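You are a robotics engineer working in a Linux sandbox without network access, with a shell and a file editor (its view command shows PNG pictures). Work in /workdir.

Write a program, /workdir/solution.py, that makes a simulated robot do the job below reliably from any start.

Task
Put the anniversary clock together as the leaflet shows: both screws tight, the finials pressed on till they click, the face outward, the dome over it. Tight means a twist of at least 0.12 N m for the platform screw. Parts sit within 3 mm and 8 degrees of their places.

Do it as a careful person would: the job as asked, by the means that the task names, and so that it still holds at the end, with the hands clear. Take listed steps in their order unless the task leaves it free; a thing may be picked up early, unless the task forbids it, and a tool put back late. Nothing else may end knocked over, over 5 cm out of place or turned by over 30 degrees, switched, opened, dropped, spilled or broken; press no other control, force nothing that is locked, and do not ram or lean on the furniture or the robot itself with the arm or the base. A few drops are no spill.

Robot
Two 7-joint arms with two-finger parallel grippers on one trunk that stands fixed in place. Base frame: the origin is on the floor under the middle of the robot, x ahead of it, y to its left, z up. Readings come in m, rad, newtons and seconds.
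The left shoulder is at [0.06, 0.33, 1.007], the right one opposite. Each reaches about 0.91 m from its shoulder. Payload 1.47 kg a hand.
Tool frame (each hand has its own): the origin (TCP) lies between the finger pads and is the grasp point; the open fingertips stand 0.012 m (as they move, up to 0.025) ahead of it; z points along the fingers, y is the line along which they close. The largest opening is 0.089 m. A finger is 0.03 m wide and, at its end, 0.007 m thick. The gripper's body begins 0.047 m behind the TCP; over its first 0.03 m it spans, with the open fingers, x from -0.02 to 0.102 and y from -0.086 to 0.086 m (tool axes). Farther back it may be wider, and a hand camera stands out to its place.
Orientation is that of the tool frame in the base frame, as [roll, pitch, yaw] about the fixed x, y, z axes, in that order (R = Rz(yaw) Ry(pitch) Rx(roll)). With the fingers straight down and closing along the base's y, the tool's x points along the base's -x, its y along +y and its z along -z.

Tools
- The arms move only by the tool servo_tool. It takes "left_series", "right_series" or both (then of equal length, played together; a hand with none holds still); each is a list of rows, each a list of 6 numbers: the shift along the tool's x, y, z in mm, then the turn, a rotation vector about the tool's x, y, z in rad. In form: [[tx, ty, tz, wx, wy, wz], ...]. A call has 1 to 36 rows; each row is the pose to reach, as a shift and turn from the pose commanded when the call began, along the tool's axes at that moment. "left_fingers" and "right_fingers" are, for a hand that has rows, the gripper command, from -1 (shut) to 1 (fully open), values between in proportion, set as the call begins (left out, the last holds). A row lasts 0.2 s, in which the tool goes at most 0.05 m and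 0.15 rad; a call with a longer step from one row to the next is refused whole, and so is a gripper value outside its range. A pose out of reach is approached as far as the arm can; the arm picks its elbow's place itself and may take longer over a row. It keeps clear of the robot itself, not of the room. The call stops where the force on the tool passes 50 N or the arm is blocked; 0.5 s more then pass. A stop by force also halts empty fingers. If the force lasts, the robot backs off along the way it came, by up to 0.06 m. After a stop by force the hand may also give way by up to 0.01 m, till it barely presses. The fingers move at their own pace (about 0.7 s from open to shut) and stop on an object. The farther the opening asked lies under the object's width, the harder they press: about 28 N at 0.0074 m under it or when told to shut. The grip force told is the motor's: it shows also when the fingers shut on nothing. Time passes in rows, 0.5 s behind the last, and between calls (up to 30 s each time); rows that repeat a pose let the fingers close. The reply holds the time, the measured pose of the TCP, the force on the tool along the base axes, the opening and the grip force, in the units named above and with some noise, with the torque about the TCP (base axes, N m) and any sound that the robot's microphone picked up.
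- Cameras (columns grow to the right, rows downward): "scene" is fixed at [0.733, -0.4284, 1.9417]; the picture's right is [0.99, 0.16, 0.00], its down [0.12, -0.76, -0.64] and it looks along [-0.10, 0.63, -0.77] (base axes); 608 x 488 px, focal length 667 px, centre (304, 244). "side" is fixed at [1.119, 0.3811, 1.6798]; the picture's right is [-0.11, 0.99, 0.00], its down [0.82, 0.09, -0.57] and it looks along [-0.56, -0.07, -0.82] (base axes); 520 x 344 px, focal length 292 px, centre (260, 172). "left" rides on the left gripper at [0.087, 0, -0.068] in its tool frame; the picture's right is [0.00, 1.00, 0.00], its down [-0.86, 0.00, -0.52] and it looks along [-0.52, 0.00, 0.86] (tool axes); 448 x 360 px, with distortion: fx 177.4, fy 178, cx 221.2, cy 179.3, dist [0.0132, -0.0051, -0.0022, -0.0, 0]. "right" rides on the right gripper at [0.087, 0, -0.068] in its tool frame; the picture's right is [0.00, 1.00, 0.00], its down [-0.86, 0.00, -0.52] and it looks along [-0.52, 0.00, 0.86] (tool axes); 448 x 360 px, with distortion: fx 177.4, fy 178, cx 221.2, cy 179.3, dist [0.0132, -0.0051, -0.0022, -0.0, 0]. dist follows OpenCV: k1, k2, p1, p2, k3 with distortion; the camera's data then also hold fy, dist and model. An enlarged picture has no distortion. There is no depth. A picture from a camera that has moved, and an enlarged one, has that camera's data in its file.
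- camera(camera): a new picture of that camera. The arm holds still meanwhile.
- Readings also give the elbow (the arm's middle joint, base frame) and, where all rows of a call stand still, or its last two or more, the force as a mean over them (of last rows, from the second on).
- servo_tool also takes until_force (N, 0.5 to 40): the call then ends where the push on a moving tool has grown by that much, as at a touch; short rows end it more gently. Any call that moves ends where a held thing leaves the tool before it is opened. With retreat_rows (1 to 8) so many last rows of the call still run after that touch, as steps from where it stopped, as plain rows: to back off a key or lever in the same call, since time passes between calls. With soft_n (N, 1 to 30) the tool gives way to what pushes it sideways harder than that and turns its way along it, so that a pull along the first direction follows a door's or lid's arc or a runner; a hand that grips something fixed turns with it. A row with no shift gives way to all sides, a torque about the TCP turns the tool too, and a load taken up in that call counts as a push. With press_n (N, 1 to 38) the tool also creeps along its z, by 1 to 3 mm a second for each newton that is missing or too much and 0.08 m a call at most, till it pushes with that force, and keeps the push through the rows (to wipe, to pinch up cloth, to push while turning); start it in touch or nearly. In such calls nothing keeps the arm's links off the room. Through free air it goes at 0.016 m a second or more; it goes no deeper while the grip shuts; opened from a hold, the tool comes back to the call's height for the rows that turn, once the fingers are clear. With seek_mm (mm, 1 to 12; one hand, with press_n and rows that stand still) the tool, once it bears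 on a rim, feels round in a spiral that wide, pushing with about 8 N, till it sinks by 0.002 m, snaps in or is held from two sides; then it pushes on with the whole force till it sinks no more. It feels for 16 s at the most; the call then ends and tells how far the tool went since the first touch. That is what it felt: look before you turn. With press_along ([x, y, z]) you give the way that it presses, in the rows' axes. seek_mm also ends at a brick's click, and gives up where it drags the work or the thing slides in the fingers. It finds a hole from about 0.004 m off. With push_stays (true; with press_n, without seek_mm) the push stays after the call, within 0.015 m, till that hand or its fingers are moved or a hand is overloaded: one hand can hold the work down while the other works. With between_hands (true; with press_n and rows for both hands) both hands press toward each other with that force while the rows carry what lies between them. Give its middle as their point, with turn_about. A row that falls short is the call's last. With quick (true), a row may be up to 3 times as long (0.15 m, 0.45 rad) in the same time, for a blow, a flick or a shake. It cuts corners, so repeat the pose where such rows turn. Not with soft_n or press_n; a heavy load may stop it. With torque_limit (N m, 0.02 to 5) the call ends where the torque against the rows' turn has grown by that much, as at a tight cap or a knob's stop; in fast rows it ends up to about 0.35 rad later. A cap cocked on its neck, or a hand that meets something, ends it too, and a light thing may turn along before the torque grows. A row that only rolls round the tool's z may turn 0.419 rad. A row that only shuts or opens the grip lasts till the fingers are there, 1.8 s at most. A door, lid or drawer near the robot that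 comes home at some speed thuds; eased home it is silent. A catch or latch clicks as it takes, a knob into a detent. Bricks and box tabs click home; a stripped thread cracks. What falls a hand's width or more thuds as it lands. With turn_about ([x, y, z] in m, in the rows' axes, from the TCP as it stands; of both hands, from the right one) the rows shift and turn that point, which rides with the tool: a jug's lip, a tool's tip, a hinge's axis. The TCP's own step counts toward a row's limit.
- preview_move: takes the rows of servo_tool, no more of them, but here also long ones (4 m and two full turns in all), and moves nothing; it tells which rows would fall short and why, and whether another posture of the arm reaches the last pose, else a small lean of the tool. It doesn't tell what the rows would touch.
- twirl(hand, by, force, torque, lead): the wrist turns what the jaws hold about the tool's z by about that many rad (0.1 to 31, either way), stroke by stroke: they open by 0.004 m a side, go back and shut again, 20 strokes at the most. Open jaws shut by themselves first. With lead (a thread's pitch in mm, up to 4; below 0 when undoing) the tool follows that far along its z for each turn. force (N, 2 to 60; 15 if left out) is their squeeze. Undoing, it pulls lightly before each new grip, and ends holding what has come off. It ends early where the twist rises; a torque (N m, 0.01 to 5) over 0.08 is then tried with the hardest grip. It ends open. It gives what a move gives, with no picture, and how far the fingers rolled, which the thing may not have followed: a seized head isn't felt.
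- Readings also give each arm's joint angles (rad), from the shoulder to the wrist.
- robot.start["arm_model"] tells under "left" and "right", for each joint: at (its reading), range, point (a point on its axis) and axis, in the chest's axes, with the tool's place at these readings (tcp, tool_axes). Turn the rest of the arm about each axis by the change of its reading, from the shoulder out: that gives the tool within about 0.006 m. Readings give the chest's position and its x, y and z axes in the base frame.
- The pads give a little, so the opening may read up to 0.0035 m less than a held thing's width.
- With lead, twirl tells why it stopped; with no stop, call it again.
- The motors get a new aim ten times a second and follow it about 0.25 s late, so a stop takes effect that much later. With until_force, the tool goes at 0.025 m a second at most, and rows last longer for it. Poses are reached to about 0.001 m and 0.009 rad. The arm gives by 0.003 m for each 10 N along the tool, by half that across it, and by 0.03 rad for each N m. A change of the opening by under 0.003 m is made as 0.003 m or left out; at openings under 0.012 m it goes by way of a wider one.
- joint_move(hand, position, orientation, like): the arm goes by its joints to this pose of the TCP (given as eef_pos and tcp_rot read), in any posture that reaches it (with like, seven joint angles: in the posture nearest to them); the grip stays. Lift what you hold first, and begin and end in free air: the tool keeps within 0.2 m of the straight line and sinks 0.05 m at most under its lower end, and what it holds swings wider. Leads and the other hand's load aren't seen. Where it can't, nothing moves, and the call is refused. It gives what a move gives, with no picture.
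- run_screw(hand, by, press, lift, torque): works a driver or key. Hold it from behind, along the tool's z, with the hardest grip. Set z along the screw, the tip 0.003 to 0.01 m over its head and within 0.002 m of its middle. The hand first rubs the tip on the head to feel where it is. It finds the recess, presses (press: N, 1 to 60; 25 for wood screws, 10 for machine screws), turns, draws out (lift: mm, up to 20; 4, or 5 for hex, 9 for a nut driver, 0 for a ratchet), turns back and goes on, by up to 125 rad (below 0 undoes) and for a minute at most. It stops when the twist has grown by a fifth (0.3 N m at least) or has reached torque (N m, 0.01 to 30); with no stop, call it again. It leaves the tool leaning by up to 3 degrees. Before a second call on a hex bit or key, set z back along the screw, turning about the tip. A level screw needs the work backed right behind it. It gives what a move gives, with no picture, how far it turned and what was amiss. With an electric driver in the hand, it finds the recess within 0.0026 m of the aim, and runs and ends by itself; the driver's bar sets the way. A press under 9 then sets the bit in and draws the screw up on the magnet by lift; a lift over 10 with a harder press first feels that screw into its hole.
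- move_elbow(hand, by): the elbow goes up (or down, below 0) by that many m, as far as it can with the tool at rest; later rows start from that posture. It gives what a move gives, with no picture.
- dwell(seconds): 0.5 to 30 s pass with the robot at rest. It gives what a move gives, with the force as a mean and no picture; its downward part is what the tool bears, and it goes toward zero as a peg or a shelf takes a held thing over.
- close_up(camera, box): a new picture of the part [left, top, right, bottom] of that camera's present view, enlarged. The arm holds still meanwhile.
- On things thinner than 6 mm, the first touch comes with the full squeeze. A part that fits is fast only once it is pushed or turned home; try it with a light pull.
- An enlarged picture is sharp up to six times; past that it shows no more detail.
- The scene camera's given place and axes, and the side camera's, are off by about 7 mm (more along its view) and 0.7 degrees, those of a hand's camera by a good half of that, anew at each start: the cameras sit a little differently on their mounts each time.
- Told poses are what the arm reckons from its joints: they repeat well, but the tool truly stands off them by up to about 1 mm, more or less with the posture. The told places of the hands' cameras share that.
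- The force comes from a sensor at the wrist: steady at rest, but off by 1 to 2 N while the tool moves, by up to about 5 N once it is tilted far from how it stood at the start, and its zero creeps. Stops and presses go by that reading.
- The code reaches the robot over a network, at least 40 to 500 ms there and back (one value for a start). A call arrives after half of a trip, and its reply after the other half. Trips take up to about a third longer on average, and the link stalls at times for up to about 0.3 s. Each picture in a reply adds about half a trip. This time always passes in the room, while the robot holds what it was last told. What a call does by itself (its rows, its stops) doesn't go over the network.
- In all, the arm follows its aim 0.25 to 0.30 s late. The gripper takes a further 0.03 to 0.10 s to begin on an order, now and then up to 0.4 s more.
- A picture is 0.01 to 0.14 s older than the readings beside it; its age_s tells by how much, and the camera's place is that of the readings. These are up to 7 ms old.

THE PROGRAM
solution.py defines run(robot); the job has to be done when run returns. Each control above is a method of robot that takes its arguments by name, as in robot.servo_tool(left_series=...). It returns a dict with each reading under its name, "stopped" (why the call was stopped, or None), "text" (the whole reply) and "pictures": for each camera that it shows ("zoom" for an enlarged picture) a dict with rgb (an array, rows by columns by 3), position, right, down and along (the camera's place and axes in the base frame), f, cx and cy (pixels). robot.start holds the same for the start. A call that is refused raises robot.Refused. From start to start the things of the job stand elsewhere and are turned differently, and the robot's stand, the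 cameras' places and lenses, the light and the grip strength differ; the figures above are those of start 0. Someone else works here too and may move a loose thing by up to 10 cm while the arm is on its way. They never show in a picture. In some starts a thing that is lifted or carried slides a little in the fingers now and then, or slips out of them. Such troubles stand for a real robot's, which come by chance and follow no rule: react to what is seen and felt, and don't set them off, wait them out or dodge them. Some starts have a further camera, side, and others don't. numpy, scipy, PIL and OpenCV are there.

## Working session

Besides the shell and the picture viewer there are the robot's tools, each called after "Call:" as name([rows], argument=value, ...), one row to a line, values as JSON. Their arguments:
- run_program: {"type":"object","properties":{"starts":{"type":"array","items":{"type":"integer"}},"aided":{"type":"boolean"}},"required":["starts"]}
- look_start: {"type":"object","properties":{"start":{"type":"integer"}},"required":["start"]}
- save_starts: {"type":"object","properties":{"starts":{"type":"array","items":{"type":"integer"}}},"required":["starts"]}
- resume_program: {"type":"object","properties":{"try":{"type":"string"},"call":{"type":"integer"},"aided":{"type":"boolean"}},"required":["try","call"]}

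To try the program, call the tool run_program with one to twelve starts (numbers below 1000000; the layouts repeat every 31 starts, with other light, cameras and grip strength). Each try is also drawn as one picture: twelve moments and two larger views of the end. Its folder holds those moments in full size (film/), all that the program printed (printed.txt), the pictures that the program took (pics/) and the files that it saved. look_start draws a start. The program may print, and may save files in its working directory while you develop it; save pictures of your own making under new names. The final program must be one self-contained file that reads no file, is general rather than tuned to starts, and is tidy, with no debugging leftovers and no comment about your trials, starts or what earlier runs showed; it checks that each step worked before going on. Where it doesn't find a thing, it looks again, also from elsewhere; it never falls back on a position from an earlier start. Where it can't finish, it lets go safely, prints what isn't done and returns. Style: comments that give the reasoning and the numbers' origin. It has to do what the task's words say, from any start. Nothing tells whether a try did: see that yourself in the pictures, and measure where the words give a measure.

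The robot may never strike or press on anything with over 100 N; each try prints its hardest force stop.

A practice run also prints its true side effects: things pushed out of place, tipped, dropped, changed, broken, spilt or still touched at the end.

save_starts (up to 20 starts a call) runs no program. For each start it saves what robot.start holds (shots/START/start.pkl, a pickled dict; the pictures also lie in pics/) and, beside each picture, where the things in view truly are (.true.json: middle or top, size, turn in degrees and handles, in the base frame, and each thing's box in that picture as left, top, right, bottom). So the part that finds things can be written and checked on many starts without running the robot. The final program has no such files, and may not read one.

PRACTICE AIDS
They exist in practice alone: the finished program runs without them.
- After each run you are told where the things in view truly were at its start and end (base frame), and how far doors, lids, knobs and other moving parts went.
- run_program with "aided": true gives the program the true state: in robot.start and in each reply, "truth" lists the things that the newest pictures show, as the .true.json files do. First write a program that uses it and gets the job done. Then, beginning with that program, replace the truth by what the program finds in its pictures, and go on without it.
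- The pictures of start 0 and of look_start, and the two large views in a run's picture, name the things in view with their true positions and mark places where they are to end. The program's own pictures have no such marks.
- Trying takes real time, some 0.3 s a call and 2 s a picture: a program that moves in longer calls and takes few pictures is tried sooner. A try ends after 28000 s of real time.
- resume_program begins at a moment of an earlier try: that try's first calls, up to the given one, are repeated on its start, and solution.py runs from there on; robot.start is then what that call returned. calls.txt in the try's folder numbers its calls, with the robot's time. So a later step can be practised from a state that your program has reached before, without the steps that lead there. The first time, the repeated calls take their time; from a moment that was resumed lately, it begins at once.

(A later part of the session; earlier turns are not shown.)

Call:
run_program(starts=[1,5,12,16])

```text
start 1: the program ran to its end; ended at 925 s after 857 calls; force stops 0; side effects: none; picture: runs/044_start1/film.png
truly, at the start (base frame, m): clock base middle [0.605, 0.03, 0.788], turned 75.0 degrees; pendulum middle [0.699, 0.225, 0.771], turned -103.0 degrees; pendulum weight middle [0.554, 0.402, 0.756], turned 38.0 degrees; pendulum weight middle [0.556, 0.458, 0.756], turned -72.0 degrees; pendulum weight middle [0.644, 0.371, 0.756], turned -66.0 degrees; pendulum weight middle [0.685, 0.451, 0.756], turned -96.0 degrees; pillar middle [0.66, 0.48, 0.781], turned -90.0 degrees; pillar middle [0.66, 0.42, 0.781], turned -90.0 degrees; platform middle [0.751, 0.485, 0.762], turned -68.0 degrees; clock movement middle [0.659, -0.34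, 0.769], turned 31.0 degrees; clock face middle [0.765, 0.315, 0.776], turned -90.0 degrees; clear dome middle [0.721, -0.163, 0.845], turned -113.0 degrees; platform screw middle [0.58, -0.229, 0.752], turned 109.0 degrees; platform screw middle [0.539, -0.291, 0.744], turned 162.0 degrees; finial middle [0.8, -0.317, 0.754], turned -61.0 degrees; finial middle [0.868, -0.168, 0.746], turned 114.0 degrees
truly, at the end (base frame, m): clock base middle [0.606, 0.03, 0.788], turned 75.0 degrees; pendulum middle [0.699, 0.225, 0.771], turned -103.0 degrees; pendulum weight middle [0.554, 0.402, 0.756], turned 38.0 degrees; pendulum weight middle [0.556, 0.458, 0.756], turned -72.0 degrees; pendulum weight middle [0.644, 0.371, 0.756], turned -66.0 degrees; pendulum weight middle [0.685, 0.451, 0.756], turned -96.0 degrees; pillar middle [0.617, 0.071, 0.798], turned -132.0 degrees; pillar middle [0.596, -0.01, 0.798], turned -137.0 degrees; platform middle [0.606, 0.03, 0.837], turned -105.0 degrees; clock movement middle [0.659, -0.34, 0.769], turned 31.0 degrees; clock face middle [0.765, 0.315, 0.776], turned -90.0 degrees; clear dome middle [0.721, -0.163, 0.845], turned -113.0 degrees; platform screw middle [0.582, -0.221, 0.752], turned 137.0 degrees; platform screw middle [0.595, -0.01, 0.839], turned 161.0 degrees; finial middle [0.8, -0.317, 0.754], turned -149.0 degrees; finial middle [0.868, -0.168, 0.746], turned 114.0 degrees
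While trying to fit the pillar (2 to go): the pillar does not go onto its place.
While trying to fit the screw (2 to go): the screw slipped out of the right hand.
While trying to fit the screw (2 to go): a rod's end is not where it was.
While trying to fit the screw (2 to go): the screw does not go onto its place.
While trying to fit the screw (2 to go): the screw slipped out of the right hand.
Not done: fit the screw (2 to go); tighten the screws; fit the movement (1 to go); fit the finial (2 to go); fit the face (1 to go); fit the dome (1 to go).
calls 857 t 925 real 1183

start 5: the program ran to its end; ended at 481 s after 606 calls; force stops 0; side effects: none; picture: runs/044_start5/film.png
truly, at the start (base frame, m): clock base middle [0.642, 0.078, 0.788], turned -54.0 degrees; pendulum middle [0.793, 0.23, 0.771], turned 54.0 degrees; pendulum weight middle [0.627, 0.522, 0.756], turned 162.0 degrees; pendulum weight middle [0.554, 0.24, 0.748], turned -17.0 degrees; pendulum weight middle [0.558, 0.522, 0.756], turned 21.0 degrees; pendulum weight middle [0.58, 0.37, 0.756], turned -42.0 degrees; pillar middle [0.647, 0.493, 0.781], turned -88.0 degrees; pillar middle [0.649, 0.433, 0.781], turned -88.0 degrees; platform middle [0.818, 0.452, 0.752], turned -133.0 degrees; clock movement middle [0.807, -0.34, 0.769], turned 92.0 degrees; clock face middle [0.757, 0.331, 0.776], turned -88.0 degrees; clear dome middle [0.725, -0.185, 0.845], turned -90.0 degrees; platform screw middle [0.542, -0.329, 0.744], turned -109.0 degrees; platform screw middle [0.632, -0.152, 0.752], turned 31.0 degrees; finial middle [0.584, -0.34, 0.754], turned 155.0 degrees; finial middle [0.748, -0.285, 0.754], turned 73.0 degrees
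truly, at the end (base frame, m): clock base middle [0.642, 0.078, 0.788], turned -53.0 degrees; pendulum middle [0.793, 0.23, 0.771], turned 54.0 degrees; pendulum weight middle [0.627, 0.522, 0.756], turned 162.0 degrees; pendulum weight middle [0.554, 0.24, 0.748], turned -17.0 degrees; pendulum weight middle [0.558, 0.522, 0.756], turned 21.0 degrees; pendulum weight middle [0.58, 0.37, 0.756], turned -42.0 degrees; pillar middle [0.64, 0.121, 0.798], turned -132.0 degrees; pillar middle [0.641, 0.036, 0.798], turned -118.0 degrees; platform middle [0.818, 0.452, 0.752], turned -133.0 degrees; clock movement middle [0.807, -0.34, 0.769], turned 92.0 degrees; clock face middle [0.757, 0.331, 0.776], turned -88.0 degrees; clear dome middle [0.725, -0.185, 0.845], turned -90.0 degrees; platform screw middle [0.542, -0.329, 0.744], turned -109.0 degrees; platform screw middle [0.632, -0.152, 0.752], turned 31.0 degrees; finial middle [0.584, -0.34, 0.754], turned 155.0 degrees; finial middle [0.748, -0.285, 0.754], turned 73.0 degrees
While trying to fit the pillar (2 to go): the pillar slipped out of the left hand.
While trying to fit the pillar (1 to go): the pillar slipped out of the left hand.
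While trying to fit the platform (1 to go): a rod's end is not where it was.
While trying to fit the platform (1 to go): no hand can take the platform as it lies.
While trying to fit the platform (1 to go): no hand can take the platform as it lies.
Not done: fit the platform (1 to go); fit the screw (2 to go); tighten the screws; fit the movement (1 to go); fit the finial (2 to go); fit the face (1 to go); fit the dome (1 to go).
calls 606 t 481 real 588

start 12: the program ran to its end; ended at 582 s after 596 calls; force stops 0; side effects: none; picture: runs/044_start12/film.png
truly, at the start (base frame, m): clock base middle [0.656, 0.072, 0.788], turned 108.0 degrees; pendulum middle [0.666, 0.274, 0.779], turned 1.0 degrees; pendulum weight middle [0.563, 0.277, 0.756], turned 69.0 degrees; pendulum weight middle [0.687, 0.539, 0.748], turned 51.0 degrees; pendulum weight middle [0.537, 0.497, 0.748], turned -53.0 degrees; pendulum weight middle [0.65, 0.363, 0.756], turned 74.0 degrees; pillar middle [0.66, 0.48, 0.781], turned -90.0 degrees; pillar middle [0.66, 0.42, 0.781], turned -90.0 degrees; platform middle [0.813, 0.461, 0.757], turned -160.0 degrees; clock movement middle [0.67, -0.308, 0.769], turned 163.0 degrees; clock face middle [0.765, 0.315, 0.776], turned -90.0 degrees; clear dome middle [0.772, -0.165, 0.845], turned -166.0 degrees; platform screw middle [0.568, -0.073, 0.744], turned -169.0 degrees; platform screw middle [0.667, -0.076, 0.744], turned -32.0 degrees; finial middle [0.671, -0.24, 0.754], turned 60.0 degrees; finial middle [0.74, -0.3, 0.754], turned -100.0 degrees
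truly, at the end (base frame, m): clock base middle [0.656, 0.072, 0.788], turned 108.0 degrees; pendulum middle [0.666, 0.274, 0.779], turned 1.0 degrees; pendulum weight middle [0.563, 0.277, 0.756], turned 69.0 degrees; pendulum weight middle [0.687, 0.539, 0.748], turned 51.0 degrees; pendulum weight middle [0.537, 0.497, 0.748], turned -53.0 degrees; pendulum weight middle [0.65, 0.363, 0.756], turned 74.0 degrees; pillar middle [0.699, 0.072, 0.798], turned -139.0 degrees; pillar middle [0.614, 0.071, 0.798], turned -109.0 degrees; platform middle [0.813, 0.461, 0.757], turned -160.0 degrees; clock movement middle [0.67, -0.308, 0.769], turned 163.0 degrees; clock face middle [0.765, 0.315, 0.776], turned -90.0 degrees; clear dome middle [0.772, -0.165, 0.845], turned -166.0 degrees; platform screw middle [0.568, -0.073, 0.744], turned -169.0 degrees; platform screw middle [0.667, -0.076, 0.744], turned -32.0 degrees; finial middle [0.671, -0.24, 0.754], turned 60.0 degrees; finial middle [0.74, -0.3, 0.754], turned -100.0 degrees
While trying to fit the platform (1 to go): no hand can take the platform as it lies.
While trying to fit the platform (1 to go): a rod's end is not where it was.
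While trying to fit the platform (1 to go): no hand can take the platform as it lies.
While trying to fit the platform (1 to go): no hand can take the platform as it lies.
While trying to fit the platform (1 to go): a rod's end is not where it was.
Not done: fit the platform (1 to go); fit the screw (2 to go); tighten the screws; fit the movement (1 to go); fit the finial (2 to go); fit the face (1 to go); fit the dome (1 to go).
calls 596 t 582 real 639

start 16: the program ran to its end; ended at 520 s after 612 calls; force stops 1, the hardest at 81 N; side effects: none; picture: runs/044_start16/film.png
truly, at the start (base frame, m): clock base middle [0.671, 0.071, 0.788], turned -78.0 degrees; pendulum middle [0.787, 0.226, 0.771], turned -6.0 degrees; pendulum weight middle [0.605, 0.337, 0.756], turned 169.0 degrees; pendulum weight middle [0.648, 0.352, 0.756], turned -119.0 degrees; pendulum weight middle [0.574, 0.275, 0.756], turned -172.0 degrees; pendulum weight middle [0.615, 0.434, 0.756], turned 61.0 degrees; pillar middle [0.66, 0.48, 0.781], turned -90.0 degrees; pillar middle [0.66, 0.42, 0.781], turned -90.0 degrees; platform middle [0.781, 0.407, 0.763], turned -169.0 degrees; clock movement middle [0.771, -0.299, 0.769], turned -12.0 degrees; clock face middle [0.765, 0.315, 0.776], turned -90.0 degrees; clear dome middle [0.725, -0.185, 0.845], turned -90.0 degrees; platform screw middle [0.572, -0.362, 0.744], turned 34.0 degrees; finial middle [0.847, -0.218, 0.746], turned 89.0 degrees; finial middle [0.641, -0.253, 0.754], turned 38.0 degrees; stubby screwdriver middle [0.59, -0.16, 0.764], turned -90.0 degrees
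truly, at the end (base frame, m): clock base middle [0.667, 0.207, 0.788], turned -13.0 degrees; pendulum middle [0.787, 0.226, 0.771], turned -6.0 degrees; pendulum weight middle [0.602, 0.355, 0.756], turned 168.0 degrees; pendulum weight middle [0.645, 0.37, 0.756], turned -119.0 degrees; pendulum weight middle [0.57, 0.293, 0.756], turned -172.0 degrees; pendulum weight middle [0.613, 0.451, 0.756], turned 60.0 degrees; pillar middle [0.708, 0.197, 0.798], turned -59.0 degrees; pillar middle [0.627, 0.217, 0.798], turned -49.0 degrees; platform middle [0.667, 0.207, 0.838], turned 167.0 degrees; clock movement middle [0.771, -0.299, 0.769], turned -12.0 degrees; clock face middle [0.76, 0.335, 0.776], turned -91.0 degrees; clear dome middle [0.725, -0.185, 0.845], turned -90.0 degrees; platform screw middle [0.572, -0.362, 0.744], turned 34.0 degrees; finial middle [0.847, -0.218, 0.746], turned 89.0 degrees; finial middle [0.641, -0.253, 0.754], turned -49.0 degrees; stubby screwdriver middle [0.59, -0.16, 0.764], turned -90.0 degrees
While trying to fit the screw (2 to go): the fingers met something on their way to the screw.
While trying to fit the screw (2 to go): the base is not where it was.
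While trying to fit the screw (2 to go): no hand can take the screw as it lies.
While trying to fit the screw (2 to go): no hand can take the screw as it lies.
While trying to fit the screw (2 to go): no free way for the hand.
Not done: fit the screw (2 to go); tighten the screws; fit the movement (1 to go); fit the finial (2 to go); fit the face (1 to go); fit the dome (1 to go).
calls 612 t 520 real 647
```

```bash
cd /workdir; wc -l src/*.py; ls runs | tail -12
```

```text
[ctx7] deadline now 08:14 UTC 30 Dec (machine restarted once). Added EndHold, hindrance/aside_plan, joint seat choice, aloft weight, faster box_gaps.
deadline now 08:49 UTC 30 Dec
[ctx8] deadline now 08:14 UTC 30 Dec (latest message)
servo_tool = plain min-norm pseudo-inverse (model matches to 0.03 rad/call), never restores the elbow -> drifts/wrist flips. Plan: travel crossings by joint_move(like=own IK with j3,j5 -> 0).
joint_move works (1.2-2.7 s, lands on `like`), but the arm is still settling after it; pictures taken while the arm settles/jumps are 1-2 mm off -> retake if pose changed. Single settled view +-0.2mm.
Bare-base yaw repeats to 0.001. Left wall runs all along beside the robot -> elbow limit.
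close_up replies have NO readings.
    99 src/a_geom.py
    87 src/b_solid.py
   183 src/c_models.py
   234 src/d_vision.py
   194 src/e_arm.py
   401 src/f_world.py
   270 src/g_find.py
   411 src/h_hands.py
   535 src/i_job.py
  2414 total
040_start2
041_start1
042_start13
042_start2
043_start1
043_start12
043_start16
043_start5
044_start1
044_start12
044_start16
044_start5
```

```bash
cd /workdir; cat dev/lg.sh; cat dev/dbg.py; ls runs/044_start16 | head -30; wc -l runs/044_start*/log.txt
```

```text
#!/bin/bash
# lg.sh run from to : compact log between call numbers
python3 - "$@" <<'P'
import sys,re
on=False; a,b=int(sys.argv[2]),int(sys.argv[3]); skip=sys.argv[4] if len(sys.argv)>4 else 'line up|^      | jm '
for l in open('/workdir/runs/%s/log.txt'%sys.argv[1]):
    m=re.match(r'\s*#(\d+)',l)
    if m: on=a<=int(m.group(1))<=b
    if on and not re.search(skip,l):
        l=re.sub(r'\s+',' ',l).replace('[ ','[').replace(' ]',']'); l=re.sub(r' t=\d+','',l); l=re.sub(r'(\.\d\d)\d+',r'\1',l) if 'SHORT' not in l else l
        print(l[:420 if 'SHORT' in l else 190])
P
import pickle, time, traceback
np.set_printoptions(suppress=True, linewidth=200, precision=2)
NAMES={'clock base':'base','pendulum':'pendulum','pendulum weight':'weight','pillar':'pillar','platform':'platform','clock movement':'movement','clock face':'face','clear dome':'dome','platform screw':'screw','finial':'finial','stubby screwdriver':'screwdriver'}
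def overlay(view,items,others=()):
    im=view.rgb[:,:,::-1].copy()
    for solid,T in items:
        pl,n,wi,wo=outline(view,solid,T,others,4)
        for p,w in zip(view.project(apply(T,pl)),wi):
            cv2.circle(im,(int(round(p[0]*16)),int(round(p[1]*16))),8,(255,0,255) if w==BRASS else (0,0,255),-1,cv2.LINE_AA,4)
    return im
LOG=open('log.txt','a') if not globals().get('OFFLINE') else None
def log(*a):
    if LOG: print(*a,file=LOG,flush=True)
    elif globals().get('VERBOSE',1): print(*a)
QL=[]
class Counted:
    def __init__(s,r): s.r=r; s.n=globals().get('CALL0',0); s.start=r.start; s.Refused=r.Refused; s.truth=r.start.get('truth'); s.last=r.start
    def __getattr__(s,k):
        f=getattr(s.r,k)
        def g(**a):
            s.n+=1; out=f(**a)
            if out.get('truth'): s.truth=out['truth']
            if k=='joint_move':
                h=a['hand']; d=np.array(out[h+'_joint angles'])-a['like']; log('   #%d jm'%s.n,h,'dt %.1f'%(out['t']-s.last['t']),'dq %.2f'%np.abs(np.array(a['like'])-s.last[h+'_joint angles']).max(),'dp %.2f'%norm(np.array(a['position'])-s.last[h+'_eef_pos']),'miss %.2f %.1f'%(norm(d),1000*norm(np.array(a['position'])-out[h+'_eef_pos'])),np.array(a['like']).round(1),out['stopped'] or '',out.get('heard') or '')
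            elif k not in('close_up','servo_tool','camera','dwell'): log('   #%d'%s.n,k,a,'->',{q:v for q,v in out.items() if not q.startswith(('left','right','chest','text','pictures','truth'))})
            elif out.get('heard') or (out.get('stopped') and 'until_force' not in a): log('   #%d'%s.n,k,'heard',out.get('heard'),'stopped',out.get('stopped'))
            if any('out of reach' in q for q in out) or 'blocked' in str(out.get('stopped')):
                h=a.get('hand') or ('left' if 'left_series' in a else 'right')
                log('   #%d SHORT'%s.n,h,'pos',out[h+'_eef_pos'],'rot',out[h+'_tcp_rot'],'q',out[h+'_joint angles'],'elbow',out[h+'_elbow'],'rows',len(a.get(h+'_series',[])),np.round(a.get(h+'_series',[[0]])[-1],2),'from',s.last[h+'_eef_pos'],s.last[h+'_tcp_rot'],s.last[h+'_joint angles'])
            if k in('servo_tool','joint_move','twirl','move_elbow'):
                h=a.get('hand') or ('left' if 'left_series' in a else 'right')
                QL.append((s.n,h,k,a.get(h+'_series'),*[[r[h+'_'+x] for x in('eef_pos','tcp_rot','joint angles','elbow')] for r in(s.last,out)]))
                if len(QL)%20==0: pickle.dump(QL,open('q.pkl','wb'))
            if 'left_eef_pos' in out: s.last=out
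            return out
        return g
class Noting:
    def dump(self,f,v,**k): pickle.dump(dict(rgb=v.rgb,f=v.f,c=v.centre,told=v.told,off=v.eye.offset,red=v.eye.table_red,arm=[x.name for x in self.arms if x.eye is v.eye][0],w=[x.opening for x in self.arms if x.eye is v.eye][0],world=self.state(),**k),open(f+'.pkl','wb'))
    def note(self,tag,*a):
        if tag=='survey':
            for k,v in enumerate(a[0]):
                cv2.imwrite('n%04d_pan%d.jpg'%(self.robot.n,k),overlay(v,[t.placed for t in self.world.things]))
                if globals().get('KEEP'): self.dump('n%04d_pan%d'%(self.robot.n,k),v)
            a=['table %.4f'%self.world.table]+['\n      %s %s t%.0f'%(p.kind.name,(p.middle*1000).round(0),np.degrees(angle(p.pose[:3,2],UP))) for p in self.world.parts if not p.host]
        if tag=='step' and self.base and LOG: self.save(''.join(c for c in a[0].replace('fit the','').replace('to go','') if c.isalnum()))
        if len(a)>=3 and isinstance(a[0],Thing):
            th,T,views=a[:3]; nm=th.kind.name if th.kind else 'bit'
            others=self.world.near(th.middle,th.solid.radius+.06,[th]+[x.held[0] for x in self.arms if x.held]) if th.kind else ()
            for k,v in enumerate(views):
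                f='n%04d_%s_%s%d'%(self.robot.n,tag.replace(' ',''),nm,k)
                cv2.imwrite(f+'.jpg',overlay(v,[(th.solid,T)],others))
                if globals().get('KEEP'): self.dump(f,v,T=T,T0=th.pose,name=nm,held=[(x.held[0].kind.name,x.held[1]) for x in self.arms if x.held])
            a=(nm,(apply(T,th.solid.middle)*1000).round(1),'tilt %.1f'%np.degrees(angle(T[:3,2],UP)))+a[3:]
        log('#%d t=%.0f'%(self.robot.n,self.link.reply['t']),tag,*[round(float(x),4) if isinstance(x,float) else x for x in a])
    def free_hands(self):
        import sys
        if sys.exc_info()[1]: log('TROUBLE',sys.exc_info()[1],[f.name for f in traceback.extract_tb(sys.exc_info()[2])]); self.ntroubles=getattr(self,'ntroubles',0)+1
        super().free_hands()
        if getattr(self,'ntroubles',0)>=globals().get('MAXT',99): self.TRIES=0
    def state(self):
        P=self.world.parts; W=self.world
        return dict(n=self.robot.n,table=W.table,top=W.top,boards=[b.pose for b in W.boards],scenery=[b.pose for b in W.scenery],parts=[(p.kind.name,p.pose,P.index(p.host) if p.host else None) for p in P],
          seats=[(P.index(s.thing) if s.thing else None,s.snug,s.tight) for s in self.seats],cradle=self.cradle,eyes=[(a.eye.offset,a.eye.table_red) for a in self.arms],
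          lens={h:{k:self.lens[h][k] for k in('f','cx','cy')} for h in HANDS},arm_model=self.robot.start['arm_model'],reply={k:v for k,v in self.link.reply.items() if k not in('pictures','text','truth','arm_model')})
    def save(self,name): pickle.dump(self.state(),open('s%04d_%s.pkl'%(self.robot.n,name),'wb'))
    def restore(self,s):
        W=self.world=World(s['table']); W.top=s['top']; W.boards=[Thing(b,T) for b,T in zip((LEFT_BOARD,RIGHT_BOARD),s['boards'])]; W.scenery=[Thing(LEAFLET,T) for T in s['scenery']]
        P=W.parts=[part(n,T) for n,T,h in s['parts']]
        for p,(n,T,h) in zip(P,s['parts']): p.host=None if h is None else P[h]
        for q,(i,a,b) in zip(self.seats,s['seats']): q.thing=None if i is None else P[i]; q.snug,q.tight=a,b
        self.base=next(p for p in P if p.kind.name=='base'); self.cradle=s['cradle']; self.vantages={k:[] for k in range(3)}
        for a,(o,g) in zip(self.arms,s['eyes']): a.eye.offset,a.eye.table_red=o,g
        self.restored=True; self.allow_elbows()
    def survey(self,afresh=False):
        if getattr(self,'restored',False): self.restored=False
        else: super().survey(afresh)
class Dev(Noting,Job): pass
def begin(cls,robot):
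    r=Counted(robot); s=pickle.loads(STATE) if 'STATE' in globals() else None
    if s: r.n=globals().get("CALL0",s["n"]); r.start=dict(r.start); r.start['arm_model']=s['arm_model']; r.start['pictures']={h:dict(s['lens'][h],rgb=np.zeros((360,448,3),np.uint8)) for h in HANDS}
    j=cls(r); j.seats=[q for q in j.seats if q.kind.name not in globals().get('SKIP',())]
    if s: j.restore(s)
    return j
def run(robot):
    t0=time.time(); j=begin(Dev,robot)
    try: j.work()
    except Exception: print(traceback.format_exc()[-200:]); log(traceback.format_exc())
    try: j.finish()
    except Exception: log(traceback.format_exc())
    pickle.dump(QL,open('q.pkl','wb')); print('calls',j.robot.n,'t %.0f real %.0f'%(j.link.reply['t'],time.time()-t0))
calls.txt
film
film.png
log.txt
n0108_pan0.jpg
n0108_pan0.pkl
n0108_pan1.jpg
n0108_pan1.pkl
n0108_pan2.jpg
n0108_pan2.pkl
n0108_pan3.jpg
n0108_pan3.pkl
n0108_pan4.jpg
n0108_pan4.pkl
n0108_pan5.jpg
n0108_pan5.pkl
n0133_examine_pillar0.jpg
n0133_examine_pillar0.pkl
n0133_examine_pillar1.jpg
n0133_examine_pillar1.pkl
n0138_lastlook_pillar0.jpg
n0138_lastlook_pillar0.pkl
n0146_inhand_pillar0.jpg
n0146_inhand_pillar0.pkl
n0148_base_base0.jpg
n0148_base_base0.pkl
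n0158_confirm_pillar0.jpg
n0158_confirm_pillar0.pkl
n0167_examine_pillar0.jpg
n0167_examine_pillar0.pkl
  402 runs/044_start1/log.txt
  237 runs/044_start12/log.txt
  251 runs/044_start16/log.txt
  233 runs/044_start5/log.txt
 1123 total
```

```bash
cd /workdir; grep -n "TROUBLE\|stopped" runs/044_start16/log.txt | cut -c1-220; dev/lg.sh 044_start16 245 330 'line up|^      ' | head -70
```

```text
119:TROUBLE the fingers met something on their way to the screw ['work', 'bring', 'take', 'pick']
169:TROUBLE the base is not where it was ['work', 'bring', 'insert', 'look', 'measure_host']
170:   #411 jm left dt 1.1 dq 0.46 dp 0.29 miss 0.50 223.9 [-0.1  0.5 -0.   1.8  0.   0.8  0.1] stopped (left hand): the force on the tool passed its limit at 81 N (the readings are from after the stop); the commanded po
210:TROUBLE no hand can take the screw as it lies ['work', 'bring', 'take']
248:TROUBLE no hand can take the screw as it lies ['work', 'bring', 'take']
250:TROUBLE no free way for the hand ['work', 'survey', 'survey', 'overview', 'travel', 'cross_over', 'route']
#247 in hand platform [672.4 72.9 852.7] tilt 0.1 0.71 [-0.04 0.01 0.06 0.22 1.2 -0.09] 
#249 base base [672.1 72.1 787.6] tilt 0.1 0.85 [-0.21 -0.32 0.02 0.03 0.01 -0.] 
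#252 lowered True [0.07 -0.27 0.6] [0.6 -0.4 0.] 
#256 confirm platform [672. 71.7 837.6] tilt 0.4 0.63 [-0.33 0.09 0.22 -4.41 -4.22 2.11] 
#258 rod bit [680.4 31.3 835.2] tilt 0.1 0.61 [-0.31 0.36 -0.] 
#260 rod bit [663.1 113.7 835.3] tilt 0.1 0.66 [-0.27 0.49 -0.] 
#260 step fit the screw (2 to go) 
#260 plan screw left 1.48 left 7.96 staged [-8.5 0. 29.92 -0. -3141.59 -0.] 
 #262 jm left dt 2.2 dq 1.19 dp 0.15 miss 0.05 0.6 [0.2 0.5 0.3 1.8 0.6 0.7 -0.] 
 #267 jm left dt 2.2 dq 0.57 dp 0.00 miss 0.02 0.6 [0.6 0.7 -0. 1.6 0. 0.8 -0.] 
 #268 jm left dt 1.4 dq 0.55 dp 0.00 miss 0.01 0.6 [1. 0.7 -0.3 1.7 -0.6 0.7 0.] 
#271 examine screw [648.1 -94.1 752.3] tilt 0.0 0.76 
#271 plan screw left 1.48 left 5.59 staged [13.14 0. 26.44 -0. -2792.53 -0.] 
 #273 jm left dt 3.1 dq 2.03 dp 0.07 miss 0.03 0.4 [0.5 0.8 0.1 1.5 0.3 0.7 2.1] 
#276 last look screw [648.2 -94.1 752.4] tilt 0.0 0.64 0.87 
TROUBLE the fingers met something on their way to the screw ['work', 'bring', 'take', 'pick'] 
#280 step fit the screw (2 to go) 
 #282 jm left dt 3.1 dq 2.01 dp 0.51 miss 0.09 0.8 [-0.2 -0.2 0. 1.9 -0. 1.4 -0.] 
 #284 jm right dt 1.7 dq 0.61 dp 0.17 miss 0.08 0.7 [-0. 0.2 0.1 1.6 0.2 1.1 0.6] 
 #294 jm right dt 4.0 dq 1.59 dp 0.16 miss 0.09 0.6 [0.5 0.2 -0.1 1.6 -0.2 1.1 -1.] 
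 #302 jm right dt 3.1 dq 0.98 dp 0.23 miss 0.06 0.2 [0. -0.2 0. 1.9 0. 1.4 -0.] 
 #304 jm left dt 1.5 dq 0.62 dp 0.30 miss 0.06 1.0 [0.1 0.3 0.1 1.4 0.2 1.2 0.6] 
 #318 jm left dt 3.8 dq 0.76 dp 0.03 miss 0.02 0.4 [0.2 0.4 0.1 1.4 0.2 1.2 -0.1] 
```

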